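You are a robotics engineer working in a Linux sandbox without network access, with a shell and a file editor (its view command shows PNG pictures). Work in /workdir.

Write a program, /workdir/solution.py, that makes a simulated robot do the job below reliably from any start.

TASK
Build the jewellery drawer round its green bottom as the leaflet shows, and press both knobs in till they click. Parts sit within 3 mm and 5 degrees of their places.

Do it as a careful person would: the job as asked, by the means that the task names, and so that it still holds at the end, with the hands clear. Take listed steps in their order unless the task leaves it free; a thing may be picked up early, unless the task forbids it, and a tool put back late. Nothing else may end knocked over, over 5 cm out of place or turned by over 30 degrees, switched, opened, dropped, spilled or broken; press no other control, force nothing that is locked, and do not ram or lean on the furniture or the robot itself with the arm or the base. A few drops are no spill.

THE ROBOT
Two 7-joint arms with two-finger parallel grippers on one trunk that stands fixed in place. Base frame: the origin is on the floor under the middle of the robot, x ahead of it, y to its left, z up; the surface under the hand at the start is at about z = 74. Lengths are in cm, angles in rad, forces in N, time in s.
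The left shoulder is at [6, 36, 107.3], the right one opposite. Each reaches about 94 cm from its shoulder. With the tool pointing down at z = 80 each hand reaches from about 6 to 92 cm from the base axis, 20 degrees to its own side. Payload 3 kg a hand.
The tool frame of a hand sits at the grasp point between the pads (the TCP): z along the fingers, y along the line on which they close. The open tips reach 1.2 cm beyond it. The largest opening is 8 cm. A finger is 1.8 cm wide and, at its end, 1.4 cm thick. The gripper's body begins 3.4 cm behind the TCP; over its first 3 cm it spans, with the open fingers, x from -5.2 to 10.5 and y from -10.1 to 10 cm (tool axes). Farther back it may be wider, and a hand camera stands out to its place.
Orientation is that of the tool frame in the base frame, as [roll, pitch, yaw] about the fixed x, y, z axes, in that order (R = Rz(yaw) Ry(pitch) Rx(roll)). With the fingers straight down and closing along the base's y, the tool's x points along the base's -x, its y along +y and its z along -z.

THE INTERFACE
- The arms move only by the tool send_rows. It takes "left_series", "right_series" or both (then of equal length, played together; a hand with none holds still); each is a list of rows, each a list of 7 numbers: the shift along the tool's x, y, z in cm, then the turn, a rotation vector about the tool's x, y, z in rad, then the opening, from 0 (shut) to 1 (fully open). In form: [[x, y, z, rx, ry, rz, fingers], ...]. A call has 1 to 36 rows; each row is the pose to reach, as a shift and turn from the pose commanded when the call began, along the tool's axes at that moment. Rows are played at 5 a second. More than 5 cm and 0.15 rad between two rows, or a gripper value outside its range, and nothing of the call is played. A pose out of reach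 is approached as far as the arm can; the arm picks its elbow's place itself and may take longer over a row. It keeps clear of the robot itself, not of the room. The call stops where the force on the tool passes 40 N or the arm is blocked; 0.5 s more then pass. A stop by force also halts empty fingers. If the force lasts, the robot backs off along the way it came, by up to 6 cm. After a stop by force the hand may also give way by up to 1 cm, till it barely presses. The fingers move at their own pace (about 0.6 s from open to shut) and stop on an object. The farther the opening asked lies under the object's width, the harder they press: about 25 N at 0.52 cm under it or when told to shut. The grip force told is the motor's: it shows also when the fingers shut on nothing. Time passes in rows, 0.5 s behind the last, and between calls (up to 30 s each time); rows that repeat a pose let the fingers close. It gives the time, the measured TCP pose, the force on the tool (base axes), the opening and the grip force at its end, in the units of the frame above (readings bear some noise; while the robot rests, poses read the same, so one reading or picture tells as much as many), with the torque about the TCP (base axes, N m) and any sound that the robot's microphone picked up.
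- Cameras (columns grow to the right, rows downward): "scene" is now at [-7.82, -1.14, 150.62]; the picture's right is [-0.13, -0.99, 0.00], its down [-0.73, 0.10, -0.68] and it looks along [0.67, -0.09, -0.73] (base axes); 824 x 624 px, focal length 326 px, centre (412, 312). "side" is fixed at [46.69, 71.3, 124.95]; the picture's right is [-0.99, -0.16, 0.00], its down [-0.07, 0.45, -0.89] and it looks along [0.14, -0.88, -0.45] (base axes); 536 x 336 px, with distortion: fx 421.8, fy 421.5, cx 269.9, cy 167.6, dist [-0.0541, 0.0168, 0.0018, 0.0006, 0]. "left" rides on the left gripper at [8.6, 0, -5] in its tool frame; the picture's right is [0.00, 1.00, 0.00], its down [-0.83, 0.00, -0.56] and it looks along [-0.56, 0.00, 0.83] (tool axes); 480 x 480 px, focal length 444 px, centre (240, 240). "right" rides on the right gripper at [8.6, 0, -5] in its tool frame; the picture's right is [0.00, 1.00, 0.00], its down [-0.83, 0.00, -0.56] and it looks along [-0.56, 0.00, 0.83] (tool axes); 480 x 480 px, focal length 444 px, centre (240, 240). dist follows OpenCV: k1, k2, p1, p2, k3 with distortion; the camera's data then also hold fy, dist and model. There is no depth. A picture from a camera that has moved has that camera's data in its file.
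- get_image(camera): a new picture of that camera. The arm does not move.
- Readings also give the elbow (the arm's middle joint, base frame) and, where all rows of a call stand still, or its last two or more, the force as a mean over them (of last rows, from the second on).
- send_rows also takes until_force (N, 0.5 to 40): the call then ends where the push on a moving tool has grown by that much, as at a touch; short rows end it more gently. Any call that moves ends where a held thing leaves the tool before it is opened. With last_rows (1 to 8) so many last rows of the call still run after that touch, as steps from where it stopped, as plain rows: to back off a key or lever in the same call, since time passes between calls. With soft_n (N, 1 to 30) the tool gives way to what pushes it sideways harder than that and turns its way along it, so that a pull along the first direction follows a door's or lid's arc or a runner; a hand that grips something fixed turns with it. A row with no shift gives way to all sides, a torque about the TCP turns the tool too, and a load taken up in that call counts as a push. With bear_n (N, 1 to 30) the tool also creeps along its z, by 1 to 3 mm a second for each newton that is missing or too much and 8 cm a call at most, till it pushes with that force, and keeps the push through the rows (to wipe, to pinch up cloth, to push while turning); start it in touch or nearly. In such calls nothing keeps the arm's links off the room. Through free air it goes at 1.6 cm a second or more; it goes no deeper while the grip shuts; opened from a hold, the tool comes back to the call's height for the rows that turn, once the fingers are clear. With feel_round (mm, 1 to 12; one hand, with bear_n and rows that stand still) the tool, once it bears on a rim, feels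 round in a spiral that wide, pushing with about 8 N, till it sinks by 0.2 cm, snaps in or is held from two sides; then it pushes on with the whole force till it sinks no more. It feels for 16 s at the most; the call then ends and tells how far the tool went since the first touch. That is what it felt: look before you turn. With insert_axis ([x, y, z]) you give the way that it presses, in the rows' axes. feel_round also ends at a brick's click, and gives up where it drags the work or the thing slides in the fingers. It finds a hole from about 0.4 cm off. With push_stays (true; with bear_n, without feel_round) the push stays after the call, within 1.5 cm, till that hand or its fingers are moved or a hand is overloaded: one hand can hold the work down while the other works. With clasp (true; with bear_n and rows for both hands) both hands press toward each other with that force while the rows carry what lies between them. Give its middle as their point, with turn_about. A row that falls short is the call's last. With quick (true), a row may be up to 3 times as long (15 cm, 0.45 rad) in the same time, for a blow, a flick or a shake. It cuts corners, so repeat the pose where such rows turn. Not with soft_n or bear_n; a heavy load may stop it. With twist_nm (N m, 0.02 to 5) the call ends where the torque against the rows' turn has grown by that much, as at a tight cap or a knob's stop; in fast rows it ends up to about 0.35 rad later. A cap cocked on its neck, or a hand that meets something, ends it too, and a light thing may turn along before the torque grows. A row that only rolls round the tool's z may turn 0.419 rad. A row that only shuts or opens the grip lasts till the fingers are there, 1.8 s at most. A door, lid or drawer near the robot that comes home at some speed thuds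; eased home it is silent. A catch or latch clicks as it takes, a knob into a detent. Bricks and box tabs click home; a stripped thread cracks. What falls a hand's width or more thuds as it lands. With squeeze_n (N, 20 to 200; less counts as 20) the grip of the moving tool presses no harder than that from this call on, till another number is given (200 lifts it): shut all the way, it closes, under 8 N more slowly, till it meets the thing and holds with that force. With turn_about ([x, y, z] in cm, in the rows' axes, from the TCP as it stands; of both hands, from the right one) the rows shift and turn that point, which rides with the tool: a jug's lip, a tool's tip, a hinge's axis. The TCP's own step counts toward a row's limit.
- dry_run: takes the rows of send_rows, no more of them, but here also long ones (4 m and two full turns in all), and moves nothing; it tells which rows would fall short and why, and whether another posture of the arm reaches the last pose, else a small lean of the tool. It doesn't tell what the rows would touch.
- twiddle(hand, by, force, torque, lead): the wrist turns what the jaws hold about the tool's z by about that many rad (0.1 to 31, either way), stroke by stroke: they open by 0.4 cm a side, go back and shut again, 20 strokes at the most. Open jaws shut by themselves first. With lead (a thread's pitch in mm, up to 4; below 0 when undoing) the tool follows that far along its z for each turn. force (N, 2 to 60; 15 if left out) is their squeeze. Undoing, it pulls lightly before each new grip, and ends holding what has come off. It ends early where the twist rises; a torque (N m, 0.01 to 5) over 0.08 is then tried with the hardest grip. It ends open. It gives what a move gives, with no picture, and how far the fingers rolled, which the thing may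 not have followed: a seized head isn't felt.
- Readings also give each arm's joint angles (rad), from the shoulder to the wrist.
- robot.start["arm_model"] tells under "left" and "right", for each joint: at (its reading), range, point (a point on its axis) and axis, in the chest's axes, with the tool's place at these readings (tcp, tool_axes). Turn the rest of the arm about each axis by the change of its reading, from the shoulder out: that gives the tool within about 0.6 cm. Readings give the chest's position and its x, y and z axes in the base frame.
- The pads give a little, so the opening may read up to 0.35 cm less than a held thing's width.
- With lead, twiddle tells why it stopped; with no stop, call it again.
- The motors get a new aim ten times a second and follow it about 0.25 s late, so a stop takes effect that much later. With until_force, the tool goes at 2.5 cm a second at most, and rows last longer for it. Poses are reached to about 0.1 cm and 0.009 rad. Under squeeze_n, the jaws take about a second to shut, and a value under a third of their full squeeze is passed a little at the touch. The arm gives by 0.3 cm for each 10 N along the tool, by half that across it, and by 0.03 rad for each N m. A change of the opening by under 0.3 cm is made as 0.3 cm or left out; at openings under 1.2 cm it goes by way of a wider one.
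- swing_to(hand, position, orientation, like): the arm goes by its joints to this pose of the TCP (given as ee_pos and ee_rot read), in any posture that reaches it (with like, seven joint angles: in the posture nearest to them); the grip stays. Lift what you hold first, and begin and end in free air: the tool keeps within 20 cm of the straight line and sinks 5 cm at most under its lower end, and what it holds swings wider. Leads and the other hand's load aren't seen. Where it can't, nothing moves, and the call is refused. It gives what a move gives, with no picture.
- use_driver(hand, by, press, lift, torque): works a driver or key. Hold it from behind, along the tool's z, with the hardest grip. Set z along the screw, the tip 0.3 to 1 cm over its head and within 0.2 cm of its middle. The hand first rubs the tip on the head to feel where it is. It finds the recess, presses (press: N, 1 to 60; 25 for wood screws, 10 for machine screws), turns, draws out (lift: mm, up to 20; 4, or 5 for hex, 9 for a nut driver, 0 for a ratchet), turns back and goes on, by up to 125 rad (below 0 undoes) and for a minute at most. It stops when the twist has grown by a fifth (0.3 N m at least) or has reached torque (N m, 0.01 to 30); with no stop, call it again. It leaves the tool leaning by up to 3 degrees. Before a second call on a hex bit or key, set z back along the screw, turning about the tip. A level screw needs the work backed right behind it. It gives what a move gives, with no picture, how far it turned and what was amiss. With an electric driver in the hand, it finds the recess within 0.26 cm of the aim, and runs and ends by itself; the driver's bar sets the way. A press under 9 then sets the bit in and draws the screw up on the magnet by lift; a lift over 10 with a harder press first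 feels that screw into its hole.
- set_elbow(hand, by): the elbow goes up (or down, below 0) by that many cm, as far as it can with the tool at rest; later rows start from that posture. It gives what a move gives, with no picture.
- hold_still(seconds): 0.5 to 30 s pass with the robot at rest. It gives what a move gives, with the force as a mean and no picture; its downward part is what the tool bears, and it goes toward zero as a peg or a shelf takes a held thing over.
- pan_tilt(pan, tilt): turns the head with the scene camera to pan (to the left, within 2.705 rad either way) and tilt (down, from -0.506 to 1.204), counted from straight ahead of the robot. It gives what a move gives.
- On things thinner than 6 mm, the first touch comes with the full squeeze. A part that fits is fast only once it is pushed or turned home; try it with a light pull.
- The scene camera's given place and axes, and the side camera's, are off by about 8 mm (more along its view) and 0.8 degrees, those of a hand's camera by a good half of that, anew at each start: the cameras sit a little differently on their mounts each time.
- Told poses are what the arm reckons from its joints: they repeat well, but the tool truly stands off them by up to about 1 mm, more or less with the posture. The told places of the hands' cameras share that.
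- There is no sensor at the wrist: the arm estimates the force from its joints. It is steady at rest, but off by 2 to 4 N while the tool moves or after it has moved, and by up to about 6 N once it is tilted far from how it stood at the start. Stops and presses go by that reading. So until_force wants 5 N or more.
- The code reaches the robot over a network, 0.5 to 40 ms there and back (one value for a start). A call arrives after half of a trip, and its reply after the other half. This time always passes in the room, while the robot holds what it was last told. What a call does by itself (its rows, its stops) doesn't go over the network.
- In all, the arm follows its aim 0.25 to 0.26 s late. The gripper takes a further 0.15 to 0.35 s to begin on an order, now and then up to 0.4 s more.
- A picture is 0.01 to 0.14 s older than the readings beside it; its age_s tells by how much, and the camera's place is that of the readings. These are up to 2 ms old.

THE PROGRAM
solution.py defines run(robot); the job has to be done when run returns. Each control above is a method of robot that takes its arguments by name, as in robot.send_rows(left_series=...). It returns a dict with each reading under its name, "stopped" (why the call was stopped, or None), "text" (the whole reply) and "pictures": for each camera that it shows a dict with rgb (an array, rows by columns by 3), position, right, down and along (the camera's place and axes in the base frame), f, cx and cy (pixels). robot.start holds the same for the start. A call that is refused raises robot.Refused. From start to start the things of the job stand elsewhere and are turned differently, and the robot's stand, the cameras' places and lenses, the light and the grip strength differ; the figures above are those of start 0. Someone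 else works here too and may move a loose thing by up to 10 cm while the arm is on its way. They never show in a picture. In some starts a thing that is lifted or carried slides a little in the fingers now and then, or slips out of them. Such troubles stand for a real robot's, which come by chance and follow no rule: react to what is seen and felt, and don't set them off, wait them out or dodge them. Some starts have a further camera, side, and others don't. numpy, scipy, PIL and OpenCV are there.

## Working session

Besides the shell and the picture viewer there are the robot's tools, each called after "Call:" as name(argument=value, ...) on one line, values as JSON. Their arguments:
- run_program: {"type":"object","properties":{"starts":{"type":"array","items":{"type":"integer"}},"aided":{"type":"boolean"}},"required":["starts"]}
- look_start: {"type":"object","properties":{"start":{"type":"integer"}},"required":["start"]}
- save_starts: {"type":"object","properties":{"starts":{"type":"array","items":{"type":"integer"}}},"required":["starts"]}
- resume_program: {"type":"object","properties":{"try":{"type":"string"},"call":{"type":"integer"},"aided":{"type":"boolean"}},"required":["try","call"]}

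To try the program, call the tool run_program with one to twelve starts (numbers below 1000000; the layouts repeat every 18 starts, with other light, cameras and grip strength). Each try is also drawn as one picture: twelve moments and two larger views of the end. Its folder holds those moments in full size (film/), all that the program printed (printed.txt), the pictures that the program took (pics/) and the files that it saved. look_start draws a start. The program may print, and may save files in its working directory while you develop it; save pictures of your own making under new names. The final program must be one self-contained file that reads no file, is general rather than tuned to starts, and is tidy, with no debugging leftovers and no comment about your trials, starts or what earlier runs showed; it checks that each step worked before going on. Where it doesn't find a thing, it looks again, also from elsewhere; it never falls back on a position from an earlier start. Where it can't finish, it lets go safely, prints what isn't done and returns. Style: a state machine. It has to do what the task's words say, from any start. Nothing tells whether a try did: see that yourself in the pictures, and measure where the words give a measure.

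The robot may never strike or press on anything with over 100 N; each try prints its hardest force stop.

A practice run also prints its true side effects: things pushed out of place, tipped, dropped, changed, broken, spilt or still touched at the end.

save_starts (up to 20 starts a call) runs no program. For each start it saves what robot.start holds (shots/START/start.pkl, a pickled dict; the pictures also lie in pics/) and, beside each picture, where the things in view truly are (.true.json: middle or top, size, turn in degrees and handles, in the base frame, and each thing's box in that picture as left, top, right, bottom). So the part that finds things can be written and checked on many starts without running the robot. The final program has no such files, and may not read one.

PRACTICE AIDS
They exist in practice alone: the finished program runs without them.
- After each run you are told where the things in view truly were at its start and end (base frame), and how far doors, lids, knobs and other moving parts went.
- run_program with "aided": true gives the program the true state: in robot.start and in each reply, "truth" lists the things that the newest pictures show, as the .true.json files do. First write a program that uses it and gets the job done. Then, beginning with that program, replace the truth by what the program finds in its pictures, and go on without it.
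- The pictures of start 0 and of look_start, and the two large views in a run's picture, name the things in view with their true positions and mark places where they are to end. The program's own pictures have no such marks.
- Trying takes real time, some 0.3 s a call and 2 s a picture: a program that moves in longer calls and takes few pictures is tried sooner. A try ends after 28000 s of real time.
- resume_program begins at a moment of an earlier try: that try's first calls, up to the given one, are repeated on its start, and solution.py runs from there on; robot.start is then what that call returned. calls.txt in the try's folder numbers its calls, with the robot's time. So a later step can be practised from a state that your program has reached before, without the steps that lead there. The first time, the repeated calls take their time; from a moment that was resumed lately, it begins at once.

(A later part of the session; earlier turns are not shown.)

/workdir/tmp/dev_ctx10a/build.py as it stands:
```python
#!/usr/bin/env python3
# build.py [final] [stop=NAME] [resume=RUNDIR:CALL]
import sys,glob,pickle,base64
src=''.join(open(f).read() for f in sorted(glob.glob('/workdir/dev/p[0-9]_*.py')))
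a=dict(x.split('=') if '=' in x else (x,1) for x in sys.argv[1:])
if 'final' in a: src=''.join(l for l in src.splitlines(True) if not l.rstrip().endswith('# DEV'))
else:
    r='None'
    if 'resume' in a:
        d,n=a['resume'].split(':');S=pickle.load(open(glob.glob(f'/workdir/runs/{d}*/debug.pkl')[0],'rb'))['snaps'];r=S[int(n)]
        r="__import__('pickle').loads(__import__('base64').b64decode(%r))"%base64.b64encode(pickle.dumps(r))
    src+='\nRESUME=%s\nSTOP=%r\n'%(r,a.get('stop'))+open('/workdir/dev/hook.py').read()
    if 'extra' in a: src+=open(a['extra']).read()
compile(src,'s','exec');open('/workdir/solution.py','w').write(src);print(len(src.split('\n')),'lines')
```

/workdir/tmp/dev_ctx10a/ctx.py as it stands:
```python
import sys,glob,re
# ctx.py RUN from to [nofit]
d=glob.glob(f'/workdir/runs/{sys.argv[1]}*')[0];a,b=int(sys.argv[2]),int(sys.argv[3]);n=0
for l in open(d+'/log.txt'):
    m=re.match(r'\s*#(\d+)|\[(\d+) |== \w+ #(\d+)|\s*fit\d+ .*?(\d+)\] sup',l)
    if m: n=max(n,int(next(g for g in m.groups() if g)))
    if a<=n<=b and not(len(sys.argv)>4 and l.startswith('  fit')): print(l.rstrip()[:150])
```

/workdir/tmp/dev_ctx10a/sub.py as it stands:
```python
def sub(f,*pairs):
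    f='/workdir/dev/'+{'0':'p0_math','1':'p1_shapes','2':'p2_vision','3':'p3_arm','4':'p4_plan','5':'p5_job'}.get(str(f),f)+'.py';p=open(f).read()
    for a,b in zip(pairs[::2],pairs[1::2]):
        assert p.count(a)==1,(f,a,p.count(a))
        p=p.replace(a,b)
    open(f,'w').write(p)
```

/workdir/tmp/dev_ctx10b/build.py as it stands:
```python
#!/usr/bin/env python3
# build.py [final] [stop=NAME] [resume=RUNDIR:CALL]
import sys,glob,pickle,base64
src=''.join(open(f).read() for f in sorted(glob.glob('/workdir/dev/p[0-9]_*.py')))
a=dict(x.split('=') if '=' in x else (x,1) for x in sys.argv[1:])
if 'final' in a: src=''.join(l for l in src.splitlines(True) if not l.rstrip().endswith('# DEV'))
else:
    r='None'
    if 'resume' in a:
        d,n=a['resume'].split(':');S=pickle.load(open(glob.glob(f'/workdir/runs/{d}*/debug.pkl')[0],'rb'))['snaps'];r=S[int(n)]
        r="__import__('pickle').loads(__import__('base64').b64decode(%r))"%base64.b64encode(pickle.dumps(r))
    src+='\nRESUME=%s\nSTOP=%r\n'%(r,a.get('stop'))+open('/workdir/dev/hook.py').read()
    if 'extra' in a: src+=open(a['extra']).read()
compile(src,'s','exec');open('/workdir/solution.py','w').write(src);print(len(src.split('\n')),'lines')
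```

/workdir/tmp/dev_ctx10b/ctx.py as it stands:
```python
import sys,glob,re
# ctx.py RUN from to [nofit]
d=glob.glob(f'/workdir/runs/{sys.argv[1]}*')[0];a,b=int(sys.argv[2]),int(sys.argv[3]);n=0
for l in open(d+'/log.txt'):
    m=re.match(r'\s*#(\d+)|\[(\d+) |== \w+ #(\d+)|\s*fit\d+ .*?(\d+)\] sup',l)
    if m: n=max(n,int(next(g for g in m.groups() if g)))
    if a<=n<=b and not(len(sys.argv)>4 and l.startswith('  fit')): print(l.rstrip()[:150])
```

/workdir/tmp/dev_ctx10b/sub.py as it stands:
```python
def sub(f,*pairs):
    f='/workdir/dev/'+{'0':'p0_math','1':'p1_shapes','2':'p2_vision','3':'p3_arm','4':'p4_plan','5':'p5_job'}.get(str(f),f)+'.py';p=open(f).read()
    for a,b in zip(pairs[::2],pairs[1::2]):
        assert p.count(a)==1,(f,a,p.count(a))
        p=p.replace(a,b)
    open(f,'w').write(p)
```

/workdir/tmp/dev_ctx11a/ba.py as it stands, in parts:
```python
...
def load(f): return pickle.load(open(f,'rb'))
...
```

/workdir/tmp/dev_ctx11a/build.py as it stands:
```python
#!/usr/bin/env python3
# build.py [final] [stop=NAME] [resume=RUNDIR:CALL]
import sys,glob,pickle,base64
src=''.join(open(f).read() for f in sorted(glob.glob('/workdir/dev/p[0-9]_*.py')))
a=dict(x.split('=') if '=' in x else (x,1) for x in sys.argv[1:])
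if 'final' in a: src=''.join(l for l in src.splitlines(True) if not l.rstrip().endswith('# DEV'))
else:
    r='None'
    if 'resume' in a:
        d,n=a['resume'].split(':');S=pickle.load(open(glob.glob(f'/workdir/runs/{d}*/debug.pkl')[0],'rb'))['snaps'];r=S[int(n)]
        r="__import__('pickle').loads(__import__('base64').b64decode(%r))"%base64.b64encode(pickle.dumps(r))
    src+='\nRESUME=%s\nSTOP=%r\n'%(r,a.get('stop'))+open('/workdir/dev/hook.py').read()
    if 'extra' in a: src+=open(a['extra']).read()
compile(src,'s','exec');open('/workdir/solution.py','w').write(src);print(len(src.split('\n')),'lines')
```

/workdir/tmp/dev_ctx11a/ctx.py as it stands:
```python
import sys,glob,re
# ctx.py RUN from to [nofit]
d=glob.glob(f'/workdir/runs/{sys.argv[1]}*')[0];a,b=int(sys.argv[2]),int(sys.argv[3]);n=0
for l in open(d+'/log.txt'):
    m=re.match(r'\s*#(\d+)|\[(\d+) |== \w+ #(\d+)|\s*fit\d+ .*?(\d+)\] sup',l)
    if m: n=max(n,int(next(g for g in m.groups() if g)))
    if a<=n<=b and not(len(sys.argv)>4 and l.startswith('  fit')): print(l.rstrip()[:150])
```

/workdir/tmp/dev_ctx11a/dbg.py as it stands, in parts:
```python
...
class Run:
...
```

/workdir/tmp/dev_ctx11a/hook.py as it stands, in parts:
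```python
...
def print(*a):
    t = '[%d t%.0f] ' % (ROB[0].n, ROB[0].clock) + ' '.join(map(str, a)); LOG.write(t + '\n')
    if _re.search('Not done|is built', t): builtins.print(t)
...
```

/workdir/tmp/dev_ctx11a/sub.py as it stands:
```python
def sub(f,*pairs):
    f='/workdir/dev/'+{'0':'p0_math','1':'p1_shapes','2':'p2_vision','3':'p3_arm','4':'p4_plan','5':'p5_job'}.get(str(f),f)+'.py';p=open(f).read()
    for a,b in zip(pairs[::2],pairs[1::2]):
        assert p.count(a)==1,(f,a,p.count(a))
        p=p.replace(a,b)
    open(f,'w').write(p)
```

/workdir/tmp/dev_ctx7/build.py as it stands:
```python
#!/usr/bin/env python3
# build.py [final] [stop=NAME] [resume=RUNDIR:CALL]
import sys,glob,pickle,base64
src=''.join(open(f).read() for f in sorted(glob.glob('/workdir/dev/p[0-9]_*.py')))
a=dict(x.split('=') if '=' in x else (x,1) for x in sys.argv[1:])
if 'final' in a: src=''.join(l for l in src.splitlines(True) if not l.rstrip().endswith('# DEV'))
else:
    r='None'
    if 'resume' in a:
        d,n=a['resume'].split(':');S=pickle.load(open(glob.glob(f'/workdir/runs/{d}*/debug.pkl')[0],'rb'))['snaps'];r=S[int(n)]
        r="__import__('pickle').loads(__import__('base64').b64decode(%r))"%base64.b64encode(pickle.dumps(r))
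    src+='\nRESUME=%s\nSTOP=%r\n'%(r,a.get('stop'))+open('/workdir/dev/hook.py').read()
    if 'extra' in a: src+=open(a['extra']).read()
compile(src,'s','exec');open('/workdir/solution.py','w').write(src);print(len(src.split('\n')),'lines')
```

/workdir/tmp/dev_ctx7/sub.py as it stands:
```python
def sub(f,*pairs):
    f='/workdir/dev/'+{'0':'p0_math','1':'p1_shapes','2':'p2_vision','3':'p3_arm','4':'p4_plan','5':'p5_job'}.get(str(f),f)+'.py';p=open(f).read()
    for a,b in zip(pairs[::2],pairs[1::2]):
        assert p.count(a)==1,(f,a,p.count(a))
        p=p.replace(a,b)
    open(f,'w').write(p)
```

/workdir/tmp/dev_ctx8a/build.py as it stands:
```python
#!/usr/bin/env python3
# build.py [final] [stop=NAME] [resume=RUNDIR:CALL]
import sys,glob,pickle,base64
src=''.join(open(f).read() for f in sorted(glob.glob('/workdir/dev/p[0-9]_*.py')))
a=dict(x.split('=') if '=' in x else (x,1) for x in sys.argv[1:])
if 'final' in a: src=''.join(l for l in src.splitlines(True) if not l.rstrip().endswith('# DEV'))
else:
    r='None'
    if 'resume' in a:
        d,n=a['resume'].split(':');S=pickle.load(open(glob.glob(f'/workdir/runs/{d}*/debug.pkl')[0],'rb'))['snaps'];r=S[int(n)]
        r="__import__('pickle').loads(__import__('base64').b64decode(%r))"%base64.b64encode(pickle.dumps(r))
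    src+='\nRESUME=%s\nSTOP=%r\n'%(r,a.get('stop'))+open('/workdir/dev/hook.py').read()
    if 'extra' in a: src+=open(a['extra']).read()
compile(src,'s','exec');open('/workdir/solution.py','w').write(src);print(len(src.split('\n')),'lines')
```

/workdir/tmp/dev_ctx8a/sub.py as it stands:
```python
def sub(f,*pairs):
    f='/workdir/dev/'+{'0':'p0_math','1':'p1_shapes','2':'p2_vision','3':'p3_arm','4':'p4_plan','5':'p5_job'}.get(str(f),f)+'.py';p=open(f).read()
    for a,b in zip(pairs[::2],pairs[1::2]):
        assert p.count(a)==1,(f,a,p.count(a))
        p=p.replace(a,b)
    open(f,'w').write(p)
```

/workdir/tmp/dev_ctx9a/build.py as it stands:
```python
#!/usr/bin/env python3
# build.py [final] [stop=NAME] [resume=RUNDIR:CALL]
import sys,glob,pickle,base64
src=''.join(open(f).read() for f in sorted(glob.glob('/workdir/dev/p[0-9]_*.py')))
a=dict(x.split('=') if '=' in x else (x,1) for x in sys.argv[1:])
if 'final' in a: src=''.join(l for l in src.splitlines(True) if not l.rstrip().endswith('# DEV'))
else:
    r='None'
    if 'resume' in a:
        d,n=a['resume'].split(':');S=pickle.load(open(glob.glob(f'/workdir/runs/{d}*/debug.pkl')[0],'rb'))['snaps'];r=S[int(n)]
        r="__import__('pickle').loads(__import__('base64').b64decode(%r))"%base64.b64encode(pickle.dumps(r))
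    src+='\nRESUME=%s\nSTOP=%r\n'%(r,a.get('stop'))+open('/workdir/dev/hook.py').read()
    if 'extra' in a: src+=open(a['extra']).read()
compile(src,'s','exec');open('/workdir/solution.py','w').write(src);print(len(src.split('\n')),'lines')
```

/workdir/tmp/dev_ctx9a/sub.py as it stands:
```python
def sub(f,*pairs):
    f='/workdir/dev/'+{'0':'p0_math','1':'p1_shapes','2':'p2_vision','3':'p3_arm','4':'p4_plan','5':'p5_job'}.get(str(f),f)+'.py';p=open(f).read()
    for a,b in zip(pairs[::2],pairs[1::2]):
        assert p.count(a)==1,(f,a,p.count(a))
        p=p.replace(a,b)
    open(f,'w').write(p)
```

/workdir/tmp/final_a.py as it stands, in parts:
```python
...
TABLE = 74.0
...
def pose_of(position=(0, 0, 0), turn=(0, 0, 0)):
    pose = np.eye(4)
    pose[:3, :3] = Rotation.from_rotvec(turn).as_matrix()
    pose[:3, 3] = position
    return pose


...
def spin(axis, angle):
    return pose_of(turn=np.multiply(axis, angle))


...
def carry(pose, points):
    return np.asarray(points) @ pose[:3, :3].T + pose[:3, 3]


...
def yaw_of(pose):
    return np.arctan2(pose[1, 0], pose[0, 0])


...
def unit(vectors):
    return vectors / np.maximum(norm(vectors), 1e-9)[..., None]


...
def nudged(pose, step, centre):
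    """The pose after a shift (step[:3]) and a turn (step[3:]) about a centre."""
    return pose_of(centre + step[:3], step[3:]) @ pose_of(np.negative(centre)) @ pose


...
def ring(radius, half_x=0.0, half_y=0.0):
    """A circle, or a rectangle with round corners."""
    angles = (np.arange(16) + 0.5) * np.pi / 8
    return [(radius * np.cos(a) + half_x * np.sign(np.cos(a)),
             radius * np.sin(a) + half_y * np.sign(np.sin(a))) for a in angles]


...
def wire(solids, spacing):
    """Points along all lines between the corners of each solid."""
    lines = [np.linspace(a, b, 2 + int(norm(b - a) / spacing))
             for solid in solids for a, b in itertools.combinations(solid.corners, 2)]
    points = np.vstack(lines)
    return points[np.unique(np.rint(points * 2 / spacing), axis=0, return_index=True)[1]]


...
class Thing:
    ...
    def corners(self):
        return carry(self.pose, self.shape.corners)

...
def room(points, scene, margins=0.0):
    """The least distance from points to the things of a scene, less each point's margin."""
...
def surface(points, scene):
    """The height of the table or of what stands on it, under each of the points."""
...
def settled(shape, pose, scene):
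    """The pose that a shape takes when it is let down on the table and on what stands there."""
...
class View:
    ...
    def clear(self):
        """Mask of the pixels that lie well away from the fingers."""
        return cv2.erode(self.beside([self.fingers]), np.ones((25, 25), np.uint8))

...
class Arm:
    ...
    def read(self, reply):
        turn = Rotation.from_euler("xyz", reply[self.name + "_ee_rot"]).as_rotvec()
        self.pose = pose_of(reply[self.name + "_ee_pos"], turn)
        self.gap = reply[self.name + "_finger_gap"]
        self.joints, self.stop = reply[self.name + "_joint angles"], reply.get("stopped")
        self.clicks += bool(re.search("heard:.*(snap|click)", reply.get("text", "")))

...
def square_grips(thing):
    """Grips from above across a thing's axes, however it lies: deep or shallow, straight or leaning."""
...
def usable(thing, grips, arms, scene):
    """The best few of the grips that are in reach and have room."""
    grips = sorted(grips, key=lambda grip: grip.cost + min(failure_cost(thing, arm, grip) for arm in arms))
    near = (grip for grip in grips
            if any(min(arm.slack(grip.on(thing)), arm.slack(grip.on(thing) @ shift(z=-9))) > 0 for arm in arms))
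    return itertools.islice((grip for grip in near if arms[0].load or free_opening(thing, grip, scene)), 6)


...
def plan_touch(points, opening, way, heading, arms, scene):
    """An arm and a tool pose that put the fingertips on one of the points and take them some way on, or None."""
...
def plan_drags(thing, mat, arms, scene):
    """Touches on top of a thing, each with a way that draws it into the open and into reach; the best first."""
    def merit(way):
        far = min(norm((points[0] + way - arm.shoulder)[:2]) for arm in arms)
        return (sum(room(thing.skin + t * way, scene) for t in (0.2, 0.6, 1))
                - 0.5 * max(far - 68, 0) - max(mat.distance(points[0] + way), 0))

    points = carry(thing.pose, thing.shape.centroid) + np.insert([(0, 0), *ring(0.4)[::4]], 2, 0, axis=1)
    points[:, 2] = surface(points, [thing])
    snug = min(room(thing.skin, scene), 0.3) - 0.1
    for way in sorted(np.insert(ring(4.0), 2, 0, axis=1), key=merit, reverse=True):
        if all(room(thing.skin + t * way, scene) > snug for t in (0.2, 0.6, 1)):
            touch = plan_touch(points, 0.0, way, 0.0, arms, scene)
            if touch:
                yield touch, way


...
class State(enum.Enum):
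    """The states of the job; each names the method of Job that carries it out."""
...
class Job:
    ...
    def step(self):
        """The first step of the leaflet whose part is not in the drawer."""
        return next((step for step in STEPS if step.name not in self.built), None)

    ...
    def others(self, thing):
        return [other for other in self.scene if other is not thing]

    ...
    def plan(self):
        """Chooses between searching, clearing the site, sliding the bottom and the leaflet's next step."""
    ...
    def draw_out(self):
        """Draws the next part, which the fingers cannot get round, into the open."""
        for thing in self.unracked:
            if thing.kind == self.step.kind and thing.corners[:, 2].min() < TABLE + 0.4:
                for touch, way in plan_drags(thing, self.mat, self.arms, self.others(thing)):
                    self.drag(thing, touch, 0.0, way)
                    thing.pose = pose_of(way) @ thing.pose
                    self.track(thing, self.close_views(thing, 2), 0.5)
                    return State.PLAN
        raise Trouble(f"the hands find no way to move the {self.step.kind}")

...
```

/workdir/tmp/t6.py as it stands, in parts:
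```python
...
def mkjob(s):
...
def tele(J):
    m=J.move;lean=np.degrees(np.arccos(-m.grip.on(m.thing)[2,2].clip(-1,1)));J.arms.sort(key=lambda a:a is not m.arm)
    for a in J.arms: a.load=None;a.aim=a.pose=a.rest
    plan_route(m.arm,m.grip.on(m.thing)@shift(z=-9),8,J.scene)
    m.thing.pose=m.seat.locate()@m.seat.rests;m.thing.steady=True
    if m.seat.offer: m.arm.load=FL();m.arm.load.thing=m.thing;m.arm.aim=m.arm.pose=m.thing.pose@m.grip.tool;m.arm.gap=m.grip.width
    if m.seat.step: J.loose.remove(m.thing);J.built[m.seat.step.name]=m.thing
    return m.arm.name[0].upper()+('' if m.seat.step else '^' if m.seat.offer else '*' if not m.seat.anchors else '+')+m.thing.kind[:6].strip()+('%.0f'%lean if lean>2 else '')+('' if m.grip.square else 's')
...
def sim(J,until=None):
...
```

```bash
cd /workdir && cat tmp/t6.py | cut -c1-260 | head -45
```

```text
exec(open('/workdir/dev/off.py').read())
class Rb:
    class Refused(Exception): pass
    def dry_run(s,**k): return {'text':'ok'}
def mkjob(s):
    r=Rb();r.start=pickle.load(open(f'/workdir/shots/{s%18}/start.pkl','rb'));J=Job(r);J.overviews=1
    c=f'tmp/stock{s}.pkl'
    try:
        d,m=pickle.load(open(c,'rb'));T=[[Thing(k,p,None if c is None else Shape([Hull(c)])) for k,p,c in g] for g in d];J.fixed,J.loose,J.built,J.mat=T[0],T[1],{'bottom':T[2][0]},Hull(m)
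    except FileNotFoundError:
        V,arms=survey(s);J.take_stock(Finder(V));pickle.dump(([[(t.kind,t.pose,t.shape.corners if t.kind=='rack' else None) for t in g] for g in (J.fixed,J.loose,[J.bottom])],J.mat.corners),open(c,'wb'))
    for a in J.arms: a.aim=a.pose=a.rest
    J.travel=lambda *a:None
    return J
class FL: pass
def tele(J):
    m=J.move;lean=np.degrees(np.arccos(-m.grip.on(m.thing)[2,2].clip(-1,1)));J.arms.sort(key=lambda a:a is not m.arm)
    for a in J.arms: a.load=None;a.aim=a.pose=a.rest
    plan_route(m.arm,m.grip.on(m.thing)@shift(z=-9),8,J.scene)
    m.thing.pose=m.seat.locate()@m.seat.rests;m.thing.steady=True
    if m.seat.offer: m.arm.load=FL();m.arm.load.thing=m.thing;m.arm.aim=m.arm.pose=m.thing.pose@m.grip.tool;m.arm.gap=m.grip.width
    if m.seat.step: J.loose.remove(m.thing);J.built[m.seat.step.name]=m.thing
    return m.arm.name[0].upper()+('' if m.seat.step else '^' if m.seat.offer else '*' if not m.seat.anchors else '+')+m.thing.kind[:6].strip()+('%.0f'%lean if lean>2 else '')+('' if m.grip.square else 's')
def slide(J):
    b=J.bottom;p0=b.pose;n=0
    while off_site(b.pose,J.site)>=.7:
        sc=J.others(b);o=next((pose for pt,way,pose in plan_strokes(b,J.site,sc) if plan_touch([pt],3.,way,yaw_of(b.pose),J.arms,sc)),None)
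        if o is None or n>15: raise Trouble('stuck %d off %.1f'%(n,off_site(b.pose,J.site)))
        b.pose=o;n+=1
    J.site=b.pose;J.approved.add('bottom')
    return 'SITE %s %.0f->%.0f (%d)'%((J.site[:2,3]-p0[:2,3]).round(),np.degrees(yaw_of(p0)),np.degrees(yaw_of(J.site)),n)
def sim(J,until=None):
    L=[]
    try:
        while len(L)<45 and not(until and until(J)):
            st=J.plan()
            if st is State.PICK: L.append(tele(J))
            elif st is State.SLIDE_BOTTOM: L.append(slide(J))
            elif st is State.DRAW_OUT:
                for t in J.unracked:
                    o=t.kind==J.step.kind and next(plan_drags(t,J.mat,J.arms,J.others(t)),None)
                    if o: t.pose=pose_of(o[1])@t.pose;L.append('DRAG*%s%s'%(t.kind,o[1][:2].round()));break
                else: raise Trouble('no way')
            else: break
        if st is State.FINISH and J.step: L.append('GAVE UP')
```

```bash
cd /workdir && export OMP_NUM_THREADS=1 OPENBLAS_NUM_THREADS=1 && sed -n 45,50p tmp/t6.py | cut -c1-200; cat > tmp/m2.py <<'E'
exec(open('/workdir/tmp/t6.py').read().split("if __name__")[0])
import copy as cp
def sim2(J,name):
    L=[]
    try:
        while len(L)<10 and name not in J.built:
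            st=J.plan()
            if st is State.PICK: L.append(tele(J))
            elif st is State.DRAW_OUT:
                def drag(t,touch,op,way,turn=0): L.append('DRAG%s'%way[:2].round())
                def track(t,v,r):
                    if t.corners[:,2].min()>TABLE+.4 or not t.steady: t.pose=settled(t.shape,t.pose,J.others(t))
                J.drag=drag;J.track=track;J.close_views=lambda *a:None
                J.draw_out()
            else: L.append(st.name);break
    except Trouble as e: L.append('TROUBLE '+str(e))
    return L
seed,N=int(sys.argv[1]),int(sys.argv[2]);only=list(map(int,sys.argv[3:]))
for it in only or range(N):
    rng=np.random.default_rng([seed,it])
    s=rng.choice([0,19,20,22,24,25,28,29,31,33]);name=rng.choice(['left side']*4+['right side']*3+['end','long divider','left divider','right divider'])
    J=mkjob(s);sim(J,lambda J:J.step.name==name);kind=J.step.kind
    t=[x for x in J.loose if x.kind==kind][0];home=t.pose;sc=J.others(t)
    for k in range(100):
        L=home[:3,t.shape.size.argmax()];A=np.cross(Z,L);sg=rng.choice([-1,1])
        p=nudged(home,np.r_[rng.normal(0,1.2)*L+rng.normal(0,2.5)*A+6*Z,sg*np.pi/2*L],t.middle)
        p=nudged(p,np.r_[0,0,0,rng.normal(0,.06)*Z],carry(p,t.shape.middle))
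        p=settled(t.shape,p,sc);p=settled(t.shape,p,sc);t.pose=p
        if room(wire(t.shape.solids,.6)@p[:3,:3].T+p[:3,3],sc)>-.12 and abs(p[2,2])<.35: break
    else: continue
    t.steady=False;J.rounds.clear();t0=time.time();d=(t.middle-carry(home,t.shape.middle)).round(1);tilt=np.degrees(np.arcsin(abs(t.pose[2,2])))
    L=sim2(J,name)
    print(it,s,name,d,'tilt %.0f %.0fs'%(tilt,time.time()-t0),*L,'' if name in J.built else 'FAILED',flush=True)
E
(timeout 560 python3 tmp/m2.py 1 60 > tmp/m2_a1.txt 2>&1 &) ; timeout 560 python3 tmp/m2.py 2 60 > tmp/m2_a2.txt 2>&1; sleep 5; cat tmp/m2_a?.txt | wc -l; grep -c FAILED tmp/m2_a?.txt; grep -h "FAILED\|Error" tmp/m2_a?.txt | cut -c1-110 | head -40
```

```text
        if st is State.FINISH and J.step: L.append('GAVE UP')
    except Trouble as e: L.append('TROUBLE '+str(e))
    return L
if __name__=='__main__' and len(sys.argv)>1 and 't6' in sys.argv[0]:
  for s in map(int,sys.argv[1:]):
    J=mkjob(s);t=time.time();L=sim(J)
109
tmp/m2_a1.txt:9
tmp/m2_a2.txt:6
1 25 left side [ 0.2  0.5 -1.1] tilt 0 5s TROUBLE the hands find no way to move the left side FAILED
3 24 left side [-1.4 -1.2 -1.1] tilt 0 4s TROUBLE the hands find no way to move the left side FAILED
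7 29 left side [-0.2  0.6 -1.1] tilt 0 5s TROUBLE the hands find no way to move the left side FAILED
16 25 left side [-0.4  0.  -1.1] tilt 0 5s TROUBLE the hands find no way to move the left side FAILED
24 0 left side [-1.5  0.1 -1.1] tilt 0 5s TROUBLE the hands find no way to move the left side FAILED
25 25 right side [-1.3  0.5 -1.1] tilt 0 7s TROUBLE the hands find no way to move the right side FAILED
26 31 left side [ 0.7 -1.1 -1.1] tilt 0 5s TROUBLE the hands find no way to move the left side FAILED
47 33 left side [ 0.5  0.6 -1.1] tilt 0 5s TROUBLE the hands find no way to move the left side FAILED
48 25 left side [-0.6  1.  -1.1] tilt 0 5s TROUBLE the hands find no way to move the left side FAILED
3 33 left side [-0.2 -1.3 -1.1] tilt 0 5s TROUBLE the hands find no way to move the left side FAILED
9 33 right side [ 0.1 -0.4 -1.1] tilt 0 6s TROUBLE the hands find no way to move the right side FAILED
14 31 left side [-0.9 -0.6 -1.1] tilt 0 5s TROUBLE the hands find no way to move the left side FAILED
31 0 left side [ 0.5 -0.2 -1.1] tilt 0 4s TROUBLE the hands find no way to move the left side FAILED
35 29 left side [ 0.8  0.9 -1.1] tilt 0 5s TROUBLE the hands find no way to move the left side FAILED
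56 0 left side [-0.2  0.8 -1.1] tilt 0 4s TROUBLE the hands find no way to move the left side FAILED
```

```bash
cd /workdir && export OMP_NUM_THREADS=1 OPENBLAS_NUM_THREADS=1 && cat > tmp/e.py <<'E'
import sys;sys.path.insert(0,'/workdir/dev')
from sub import sub
sub(4,'''    """Touches on top of a thing, each with a way that draws it into the open and into reach; the best first."""
''','''    """Touches on top of a thing, each with a way that draws it into the open and into reach; the best first."""
    def frees(way):
        moved = replace(thing, pose=pose_of(way) @ thing.pose)
        return any(usable(moved, square_grips(moved), arms, scene))

''','''    for way in sorted(np.insert(ring(4.0), 2, 0, axis=1), key=merit, reverse=True):
        if all(room(thing.skin + t * way, scene) > snug for t in (0.2, 0.6, 1)):
            touch = plan_touch(points, 0.0, way, 0.0, arms, scene)
            if touch:
                yield touch, way
''','''    length = unit(thing.pose[:3, thing.shape.size.argmax()] * [1, 1, 0])
    ways = [spin(Z, turn)[:3, :3] @ (far * length) for far in (3.5, 5) for turn in np.arange(32) * np.pi / 16]
    ways = [way for way in ways if all(room(thing.skin + t * way, scene) > snug for t in (0.2, 0.6, 1))]
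    options = ((plan_touch(points, 0.0, way, 0.0, arms, scene), way) for way in sorted(ways, key=merit, reverse=True))
    options = itertools.islice((option for option in options if option[0]), 12)
    return sorted(options, key=lambda option: not frees(option[1]))
''')
sub(5,'''            if thing.kind == self.step.kind and thing.corners[:, 2].min() < TABLE + 0.4:
''','''            floor = surface(thing.skin, self.fixed).max()
            if thing.kind == self.step.kind and thing.corners[:, 2].min() < floor + 0.4:
''')
E
python3 tmp/e.py && sed -i 's/next(plan_drags(t,J.mat,J.arms,J.others(t)),None)/next(iter(plan_drags(t,J.mat,J.arms,J.others(t))),None)/' tmp/t6.py
(timeout 560 python3 tmp/m2.py 1 0 1 3 7 16 24 25 26 47 48 > tmp/m2_b1.txt 2>&1 &) ; timeout 560 python3 tmp/m2.py 2 0 3 9 14 31 35 56 > tmp/m2_b2.txt 2>&1; sleep 45; cat tmp/m2_b?.txt | cut -c1-170
```

```text
1 25 left side [ 0.2  0.5 -1.1] tilt 0 15s DRAG[-5. -0.] R*left s R^left s L*left s Lleft s 
3 24 left side [-1.4 -1.2 -1.1] tilt 0 11s DRAG[-3.  2.] L*left s L^left s Rleft s 
7 29 left side [-0.2  0.6 -1.1] tilt 0 9s DRAG[3. 0.] L^left s Rleft s 
16 25 left side [-0.4  0.  -1.1] tilt 0 8s DRAG[ 3. -0.] L^left s Rleft s 
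24 0 left side [-1.5  0.1 -1.1] tilt 0 10s DRAG[-3.  1.] R*left s R^left s L*left s Lleft s 
25 25 right side [-1.3  0.5 -1.1] tilt 0 10s DRAG[ 3. -0.] L^right Rright 
26 31 left side [ 0.7 -1.1 -1.1] tilt 0 9s DRAG[ 5. -0.] L^left s Rleft s 
47 33 left side [ 0.5  0.6 -1.1] tilt 0 10s DRAG[-3.  0.] R*left s R^left s L*left s Lleft s 
48 25 left side [-0.6  1.  -1.1] tilt 0 10s DRAG[-3.  0.] R*left s R^left s L*left s Lleft s 
3 33 left side [-0.2 -1.3 -1.1] tilt 0 15s DRAG[-3.  2.] R*left s R^left s L*left s Lleft s 
9 33 right side [ 0.1 -0.4 -1.1] tilt 0 12s DRAG[-3.  1.] R*right29 R^right L*right Lright9 
14 31 left side [-0.9 -0.6 -1.1] tilt 0 9s DRAG[3. 0.] L^left s Rleft s 
31 0 left side [ 0.5 -0.2 -1.1] tilt 0 10s DRAG[-5.  1.] L*left s L^left s R*left s Rleft s 
35 29 left side [ 0.8  0.9 -1.1] tilt 0 9s DRAG[-3.  0.] R*left s R^left s Lleft s 
56 0 left side [-0.2  0.8 -1.1] tilt 0 11s DRAG[-5. -2.] R*left s R^left s L*left s Lleft s 
```

```bash
cd /workdir && python3 dev/build.py "stop=end"
```

```text
2666 lines
```

Call:
run_program(starts=[116], aided=true)

```text
start 116: the program ran to its end; ended at 296 s after 215 calls; force stops 0; side effects: none; picture: runs/037_start116/film.png
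truly, at the start (base frame, cm): lined drawer bottom middle [72.0, -1.2, 74.2], turned -114.0 degrees; drawer face middle [59.3, -3.3, 76.5], turned -90.0 degrees; drawer end middle [51.2, -2.0, 76.8], turned -90.0 degrees; drawer side middle [73.3, 19.5, 76.8], turned -90.0 degrees; short divider middle [73.3, 28.0, 75.6], turned -90.0 degrees; drawer side middle [73.3, 15.0, 76.8], turned -90.0 degrees; short divider middle [73.3, 23.8, 75.6], turned -90.0 degrees; long divider middle [60.8, 22.5, 75.6], turned -90.0 degrees; ring roll middle [70.0, -17.5, 75.4], turned -127.0 degrees; ring roll middle [77.3, -19.9, 75.4], turned 154.0 degrees; ring roll middle [76.4, -31.9, 75.4], turned 62.0 degrees; watch pillow middle [86.8, -33.5, 75.8], turned -129.0 degrees; small cover middle [54.3, -24.1, 74.5], turned -133.0 degrees; drawer pull middle [57.3, 14.8, 76.1], turned -53.0 degrees; small cover middle [55.4, -33.7, 74.5], turned 87.0 degrees; drawer pull middle [49.9, 11.6, 76.1], turned -129.0 degrees
truly, at the end (base frame, cm): lined drawer bottom middle [66.9, -1.3, 74.2], turned -93.0 degrees; drawer face middle [60.1, -1.0, 76.5], turned -92.0 degrees; drawer end middle [51.2, -2.0, 76.8], turned -90.0 degrees; drawer side middle [68.0, 8.5, 76.5], turned -92.0 degrees; short divider middle [73.3, 28.0, 75.6], turned -90.0 degrees; drawer side middle [67.1, -11.2, 76.5], turned -93.0 degrees; short divider middle [73.3, 23.8, 75.6], turned -90.0 degrees; long divider middle [60.8, 22.5, 75.6], turned -90.0 degrees; ring roll middle [70.0, -17.5, 75.4], turned -127.0 degrees; ring roll middle [77.3, -19.9, 75.4], turned 154.0 degrees; ring roll middle [76.4, -31.9, 75.4], turned 62.0 degrees; watch pillow middle [86.8, -33.5, 75.8], turned -129.0 degrees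; small cover middle [54.3, -24.1, 74.5], turned -133.0 degrees; drawer pull middle [57.3, 14.8, 76.1], turned -53.0 degrees; small cover middle [55.4, -33.7, 74.5], turned 87.0 degrees; drawer pull middle [49.9, 11.6, 76.1], turned -129.0 degrees
[215 t296] Not done: end, long divider, left divider, right divider, back roll, middle roll, front roll, pillow, front cover, back cover, front knob, back knob, left pull, right pull
```

```bash
cd /workdir && grep -n "RESUME" -A7 dev/hook.py | sed -n 9,60p | cut -c1-230; grep -n "^== plan\|^== pick" runs/037_start116/log.txt | head; sed -n 136,153p runs/036_start116/calls.txt | cut -c1-100
```

```text
--
61:    J = restore(robot, RESUME) if RESUME else Job(robot)
62-    def wrap_state(name):
63-        f = getattr(Job, name)
64-        def g(s):
65-            STATE[0] = name; m = J.move
66-            LOG.write('== %s #%d %s\n' % (name, robot.n, (m.thing.kind, m.arm.name, m.seat.step and m.seat.step.name, 'lean %.2f' % np.arccos(-m.grip.on(m.thing)[2, 2].clip(-1, 1)), 'width %.1f open %.1f' % (m.grip.width, m.gri
67-            if name in ('plan', 'search', 'check') and not J.holder:
68-                SN[robot.n] = snapshot(J, name)
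--
80:    try: J.run(State(RESUME['state']) if RESUME else State.SURVEY)
81-    finally:
82-        pickle.dump(dict(views=VIEWS, fits=FITS, snaps=SN), open('debug.pkl', 'wb')); print('calls', robot.n, 'cpu %.0f' % _time.process_time()); LOG.close()
28:== plan #46 
29:== pick #47 ('knob', 'right', None, 'lean 0.00', 'width 1.3 open 2.7', '')
58:== plan #72 
89:== plan #102 
90:== pick #103 ('face', 'left', 'face', 'lean 0.00', 'width 1.6 open 3.0', '')
139:== plan #136 
140:== pick #137 ('left side', 'left', 'left side', 'lean 0.00', 'width 1.0 open 2.4', '')
202:== plan #176 
203:== pick #177 ('right side', 'left', 'right side', 'lean 0.00', 'width 1.0 open 2.4', '')
271:== plan #215 
136 209.6 s dry_run
137 212.5 s send_rows
138 212.5 s get_image
139 214.7 s send_rows
140 214.7 s get_image
141 215.8 s send_rows
142 218.2 s send_rows
143 220.3 s send_rows
144 220.3 s get_image
145 221.6 s send_rows
146 223.0 s send_rows
147 224.2 s send_rows
148 224.2 s dry_run
149 224.2 s dry_run
150 224.2 s dry_run
151 226.0 s send_rows
152 226.0 s get_image
153 228.1 s send_rows
```

```bash
cd /workdir && export OMP_NUM_THREADS=1 OPENBLAS_NUM_THREADS=1 && sed -n '/^def restore/,/^def run/p' dev/hook.py | cut -c1-250; python3 - <<'E'
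import pickle,os
D=pickle.load(open('/workdir/runs/037_start116/debug.pkl','rb'));s=D['snaps'][136]
print(s.keys(),s['missing'],s['pending'],s['state'],[ (a['name'],list(a)) for a in s['arms']][0])
i=[k for k,t in enumerate(s['loose']) if t[0]=='left side'][0]
s['missing']=[i];s['pending']=['check'];s['n']=147
os.makedirs('/workdir/runs/fake116',exist_ok=True);pickle.dump(dict(snaps={147:s}),open('/workdir/runs/fake116/debug.pkl','wb'))
E
```

```text
def restore(robot, d):
    J = Job.__new__(Job); A = Arm.__init__
    Arm.__init__ = lambda s, r, n: None
    J.__init__(robot); Arm.__init__ = A
    for a, v in zip(J.arms, d['arms']): a.trims = np.eye(4); a.cast = v['mat']; vars(a).update(v); a.robot = robot; a.load = None; a.joints = robot.start[a.name + '_joint angles']
    J.fixed, J.loose = _load_things(d['fixed']), _load_things(d['loose']); J.built = dict(zip(d['built'], _load_things(d['built'].values())))
    J.mat = Hull(d['mat']); vars(J).update(d['plain']); J.missing = [J.loose[i] if i >= 0 else J.bottom for i in d['missing']]; J.pending = [State(p) for p in d['pending']]
    return J
HOOKS = []
def run(robot):
dict_keys(['n', 'state', 'fixed', 'loose', 'built', 'mat', 'missing', 'pending', 'plain', 'arms']) [] [] plan ('left', ['name', 'side', 'shoulder', 'rest', 'clicks', 'pose', 'gap', 'joints', 'stop', 'aim', 'opening', 'mount', 'correction', 'trims', 'cast', 'mat'])
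```

```bash
cd /workdir && cat > tmp/x_fresh.py <<'E'

_restore = restore
def restore(robot, d):
    J = _restore(robot, d)
    for a in J.arms: a.read(robot.start); a.aim = a.pose; a.trims = np.eye(4); a.opening = min(a.gap, 8)
    return J
E
python3 dev/build.py "stop=end" resume=fake116:147 extra=tmp/x_fresh.py
```

```text
2672 lines
```

Call:
resume_program(try="036_start116", call=147, aided=true)

```text
start 116: the program ran to its end; ended at 1148 s after 599 calls; force stops 0; side effects: none; picture: runs/038_start116/film.png
truly, at the start (base frame, cm): lined drawer bottom middle [72.0, -1.2, 74.2], turned -114.0 degrees; drawer face middle [59.3, -3.3, 76.5], turned -90.0 degrees; drawer end middle [51.2, -2.0, 76.8], turned -90.0 degrees; drawer side middle [73.3, 19.5, 76.8], turned -90.0 degrees; short divider middle [73.3, 28.0, 75.6], turned -90.0 degrees; drawer side middle [73.3, 15.0, 76.8], turned -90.0 degrees; short divider middle [73.3, 23.8, 75.6], turned -90.0 degrees; long divider middle [60.8, 22.5, 75.6], turned -90.0 degrees; ring roll middle [70.0, -17.5, 75.4], turned -127.0 degrees; ring roll middle [77.3, -19.9, 75.4], turned 154.0 degrees; ring roll middle [76.4, -31.9, 75.4], turned 62.0 degrees; watch pillow middle [86.8, -33.5, 75.8], turned -129.0 degrees; small cover middle [54.3, -24.1, 74.5], turned -133.0 degrees; drawer pull middle [57.3, 14.8, 76.1], turned -53.0 degrees; small cover middle [55.4, -33.7, 74.5], turned 87.0 degrees; drawer pull middle [49.9, 11.6, 76.1], turned -129.0 degrees
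truly, at the end (base frame, cm): lined drawer bottom middle [67.0, -1.4, 74.2], turned -94.0 degrees; drawer face middle [60.2, -0.9, 76.5], turned -94.0 degrees; drawer end middle [51.2, -2.0, 76.8], turned -90.0 degrees; drawer side middle [78.0, 10.5, 74.5], turned -13.0 degrees; short divider middle [73.3, 28.0, 75.6], turned -90.0 degrees; drawer side middle [73.2, 15.0, 76.8], turned -90.0 degrees; short divider middle [73.3, 23.8, 75.6], turned -90.0 degrees; long divider middle [60.8, 22.6, 75.6], turned -90.0 degrees; ring roll middle [70.0, -17.5, 75.4], turned -127.0 degrees; ring roll middle [77.3, -19.9, 75.4], turned 154.0 degrees; ring roll middle [76.4, -31.9, 75.4], turned 62.0 degrees; watch pillow middle [86.8, -33.5, 75.8], turned -129.0 degrees; small cover middle [54.3, -24.1, 74.5], turned -133.0 degrees; drawer pull middle [57.3, 14.8, 76.1], turned -53.0 degrees; small cover middle [55.4, -33.7, 74.5], turned 87.0 degrees; drawer pull middle [49.9, 11.6, 76.1], turned -129.0 degrees
[746 t1148] Not done: left side, right side, end, long divider, left divider, right divider, back roll, middle roll, front roll, pillow, front cover, back cover, front knob, back knob, left pull, right pull
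```

```bash
cd /workdir && grep "^\[\|^== pick\|^== draw\|^== hold\|^== set_d" runs/038_start116/log.txt | cut -c1-150 | head -60
```

```text
[165 t244] found the left side at [72.6 20.4 75.7]
== draw_out #171 
== pick #185 ('left side', 'left', None, 'lean 0.01', 'width 5.0 open 7.4', 'skew')
== set_down #194 
== pick #209 ('left side', 'left', None, 'lean 0.00', 'width 5.0 open 6.4', '')
== hold_out #218 
[221 t350] hold_out: the left arm did not get there: out of reach
== set_down #221 
== pick #242 ('left side', 'left', None, 'lean 0.00', 'width 5.0 open 6.4', '')
== hold_out #251 
== pick #255 ('left side', 'right', 'left side', 'lean 0.01', 'width 1.0 open 2.4', '')
[270 t428] the left side has moved 1.12 cm in the fingers
[279 t437] the left side has moved 1.13 cm in the fingers
[279 t437] the left side is caught 4.29 cm over its seat
[288 t446] the left side has moved 1.41 cm in the fingers
[288 t446] the left side is caught 3.75 cm over its seat
[300 t457] the left side has moved 1.27 cm in the fingers
[300 t457] the left side is caught 3.74 cm over its seat
[301 t459] back_out: the left side does not go in
== set_down #301 
== pick #369 ('left side', 'right', 'left side', 'lean 0.30', 'width 1.0 open 2.4', '')
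[382 t576] the left side has moved 5.14 cm in the fingers
[412 t610] the left side is not in its place
[412 t610] the face sits askew
[430 t632] found the left side at [68.2 10.9 74.9]
== pick #431 ('left side', 'left', None, 'lean 0.02', 'width 5.0 open 6.4', '')
== set_down #441 
[443 t662] set_down: the left side has slipped out of the fingers
[462 t680] found the left side at [70.3 10.8 74.7]
== pick #515 ('face', 'left', 'face', 'lean 0.00', 'width 1.6 open 3.0', '')
== draw_out #546 
== draw_out #559 
== draw_out #572 
== draw_out #585 
== draw_out #598 
[598 t898] draw_out: the hands find no way to move the left side
== draw_out #650 
== draw_out #663 
== draw_out #676 
== draw_out #689 
== draw_out #702 
== pick #716 ('left side', 'left', None, 'lean 0.25', 'width 5.0 open 6.4', '')
== hold_out #725 
== set_down #728 
[746 t1148] Not done: left side, right side, end, long divider, left divider, right divider, back roll, middle roll, front roll, pillow, front cover, 
[746 t1148] calls 746 cpu 132
```

```bash
cd /workdir && export OMP_NUM_THREADS=1 OPENBLAS_NUM_THREADS=1 && python3 dev/ctx.py 038_start116 258 280 | grep -v "sup 0.[0-4]" | cut -c1-150 | head -48; grep -n "FLAW" runs/038_start116/log.txt | head -3 | cut -c1-140; cat > tmp/v1.py <<'E'
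exec(open('/workdir/dev/dbg.py').read())
R=Run('038_start116')
for n in sorted(R.V):
    if 250<n<290:
        print(n,R.V[n]['state'],[(x['name'][-4:],x['centre'],x['yaw'],x['tilt']) for x in R.V[n]['truth'] if ('side' in x['name'] and abs(x['centre'][1]-15)>.2) or 'face' in x['name']])
s=R.S[min(k for k in R.S if k>171)]
for k,v in s['built'].items(): print(k,v[1][:3,3],np.degrees(yaw_of(v[1])))
E
python3 tmp/v1.py | cut -c1-200
```

```text
  #258 t410 r n8  p[43.62 11.21 97.3 ] F[-1. -2.  1.] gap2.38
  fit136 left side [257, 259] sup 0.59/0.23 n 269 [ 0.02  0.   -0.02] [ 0.001 -0.001 -0.001]
  fit137 left side [257, 259] sup 0.61/0.23 n 272 [ 0.01  0.02 -0.04] [ 0.009 -0.001 -0.   ]
  fit138 left side [257, 259] sup 0.62/0.13 n 268 [ 0.01  0.   -0.06] [ 0.001  0.003 -0.   ]
  fit139 left side [257, 259] sup 0.63/0.19 n 270 [-0.    0.   -0.01] [0.001 0.001 0.   ]
  #260 t411 r n3  p[43.6  11.21 96.09] F[-1. -1.  2.] gap2.38
  #261 t414 r n9 until=8 p[43.59 11.22 93.98] F[-1. -2.  1.] gap2.38
  #262 t416 r n6 squee=60 p[43.59 11.21 93.99] F[-1. -2.  1.] gap0.94
  #263 t418 l n6  p[50.05 11.99 91.99] F[-2. -6. -1.] gap7.96
  #264 t422 l n17  p[ 52.01  49.98 106.05] F[-0. -1.  1.] gap7.96
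  fit140 left side [265] sup 0.55/0.14 n 77 [-0.07 -0.01 -0.08] [-0.    -0.001  0.001]
  fit141 left side [265] sup 0.57/0.14 n 80 [ 0.01 -0.   -0.09] [0.    0.003 0.   ]
  fit142 left side [265] sup 0.62/0.23 n 78 [-0.08 -0.01 -0.15] [ 0.001 -0.002 -0.   ]
  #266 t423 r n4  p[43.58 11.2  95.19] F[ 0.  0. -0.] gap0.94
== approach #266
  #267 t426 r n10  p[66.17  8.5  88.38] F[ 0. -2.  1.] gap0.94
  fit143 left side [268] sup 0.60/0.19 n 79 [ 0. -0. -0.] [ 0.001  0.001 -0.001]
  fit144 left side [268] sup 0.61/0.23 n 79 [-0.06  0.   -0.08] [ 0.001  0.003 -0.001]
  fit145 left side [268] sup 0.67/0.36 n 82 [-0.35  0.01 -0.53] [ 0.005  0.096 -0.   ]
  fit151 left side [268] sup 0.60/0.24 n 78 [-0.11  0.01 -0.14] [ 0.006  0.072 -0.002]
  fit152 left side [268] sup 0.61/0.24 n 77 [ 0.01 -0.    0.01] [ 0.001 -0.012 -0.001]
  fit153 left side [268] sup 0.58/0.14 n 81 [ 0.08 -0.01  0.04] [-0.003 -0.042 -0.001]
  fit154 left side [268] sup 0.54/0.11 n 83 [ 0.17 -0.01  0.08] [-0.005 -0.079 -0.   ]
  fit163 left side [268] sup 0.67/0.40 n 81 [-0.33  0.01  0.08] [ 0.004  0.077 -0.   ]
  fit164 left side [268] sup 0.66/0.36 n 84 [-0.03 -0.   -0.01] [ 0.001  0.019 -0.   ]
  fit165 left side [268] sup 0.64/0.20 n 91 [-0.08  0.01 -0.09] [ 0.001  0.029 -0.   ]
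  fit166 left side [268] sup 0.60/0.16 n 92 [ 0.13 -0.01 -0.16] [-0.003 -0.041 -0.001]
  fit167 left side [268] sup 0.50/0.05 n 58 [ 0.38 -0.02  0.02] [-0.    -0.013 -0.   ]
  fit174 left side [268] sup 0.60/0.14 n 96 [-0.03 -0.    0.28] [ 0.001  0.037 -0.001]
  fit175 left side [268] sup 0.62/0.18 n 95 [ 0.15 -0.    0.12] [-0.001 -0.012 -0.   ]
  fit178 2 [268] sup 0.76/0.59 n 307 [ 0.04 -0.04 -0.1 ] [ 0.  0. -0.]
== align #268
  #269 t428 r n8  p[66.23  8.51 84.32] F[ 0. -1. -0.] gap0.94
  fit179 left side [270] sup 0.61/0.20 n 79 [-0.    0.01 -0.  ] [ 0.001  0.    -0.002]
  fit180 left side [270] sup 0.65/0.26 n 78 [-0.08  0.01 -0.1 ] [ 0.001  0.004 -0.001]
  fit181 left side [270] sup 0.70/0.46 n 81 [-0.38  0.03 -0.44] [ 0.004  0.072 -0.001]
  fit187 left side [270] sup 0.58/0.13 n 78 [-0.1   0.02 -0.11] [ 0.005  0.054 -0.002]
  fit188 left side [270] sup 0.63/0.24 n 79 [0.   0.01 0.01] [ 0.    -0.014 -0.002]
  fit189 left side [270] sup 0.58/0.18 n 83 [0.04 0.01 0.  ] [-0.001 -0.018 -0.001]
  fit190 left side [270] sup 0.56/0.15 n 84 [0.17 0.   0.08] [-0.005 -0.081 -0.001]
  fit197 left side [270] sup 0.50/0.20 n 64 [-0.31  0.03 -0.09] [ 0.005  0.083 -0.   ]
  fit198 left side [270] sup 0.50/0.15 n 84 [-0.42  0.04 -0.26] [ 0.004  0.06  -0.001]
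  fit199 left side [270] sup 0.68/0.45 n 82 [-0.36  0.02  0.08] [ 0.004  0.077 -0.001]
  fit200 left side [270] sup 0.68/0.37 n 81 [-0.03  0.   -0.03] [ 0.001  0.021 -0.   ]
  fit201 left side [270] sup 0.68/0.42 n 81 [-0.06  0.01  0.25] [-0.004 -0.063 -0.001]
  fit202 left side [270] sup 0.69/0.43 n 81 [-0.01  0.    0.07] [-0.001 -0.006 -0.   ]
  fit203 left side [270] sup 0.58/0.12 n 85 [ 0.28 -0.01 -0.08] [-0.001 -0.025 -0.001]
  fit209 left side [270] sup 0.50/0.16 n 84 [-0.33  0.03  0.06] [ 0.006  0.086 -0.002]
22:  FLAW face: off [-0.02 -0.08 -0.  ] turned -0.003 support 0.72 free 0.74 rise -0.03 proud None
158:  FLAW face: off [-0.03 -0.08 -0.  ] turned -0.005 support 0.73 free 0.68 rise -0.00 proud None
482:  FLAW face: off [-0.04 -0.02  0.  ] turned -0.000 support 0.70 free 0.70 rise 0.04 proud None
254 hold_out [('face', [60.1, -0.9, 76.5], -94.0, 0), ('side', [45.3, 11.2, 92.0], 90.0, 179)]
257 pick [('face', [60.1, -0.9, 76.5], -94.0, 0), ('side', [45.3, 11.2, 92.0], 90.0, 179)]
259 pick [('face', [60.1, -0.9, 76.5], -94.0, 0), ('side', [45.3, 11.2, 92.0], 90.0, 179)]
265 pick [('face', [60.1, -0.9, 76.5], -94.0, 0), ('side', [45.3, 11.2, 92.0], 90.0, 179)]
268 approach [('face', [60.1, -0.9, 76.5], -94.0, 0), ('side', [67.9, 8.4, 86.5], 87.0, 179)]
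270 align [('face', [60.1, -0.9, 76.5], -94.0, 0), ('side', [68.0, 8.4, 82.4], 87.0, 179)]
277 lower [('face', [60.0, -0.9, 76.5], -94.0, 1), ('side', [68.4, 8.4, 81.8], 87.0, 177)]
279 lower [('face', [59.5, -0.9, 76.6], -94.0, 12), ('side', [67.8, 8.5, 80.5], 87.0, 171)]
282 align [('face', [60.1, -0.9, 76.5], -94.0, 0), ('side', [68.5, 8.4, 82.2], 87.0, 176)]
286 lower [('face', [60.1, -0.9, 76.5], -94.0, 0), ('side', [68.6, 8.4, 80.9], 87.0, 176)]
288 lower [('face', [60.0, -0.9, 76.5], -94.0, 4), ('side', [68.3, 8.4, 80.0], 86.0, 168)]
bottom [66.772 -1.38  74.   ] -93.55515733556386
face [60.004 -0.942 74.   ] -93.7517481778544
```

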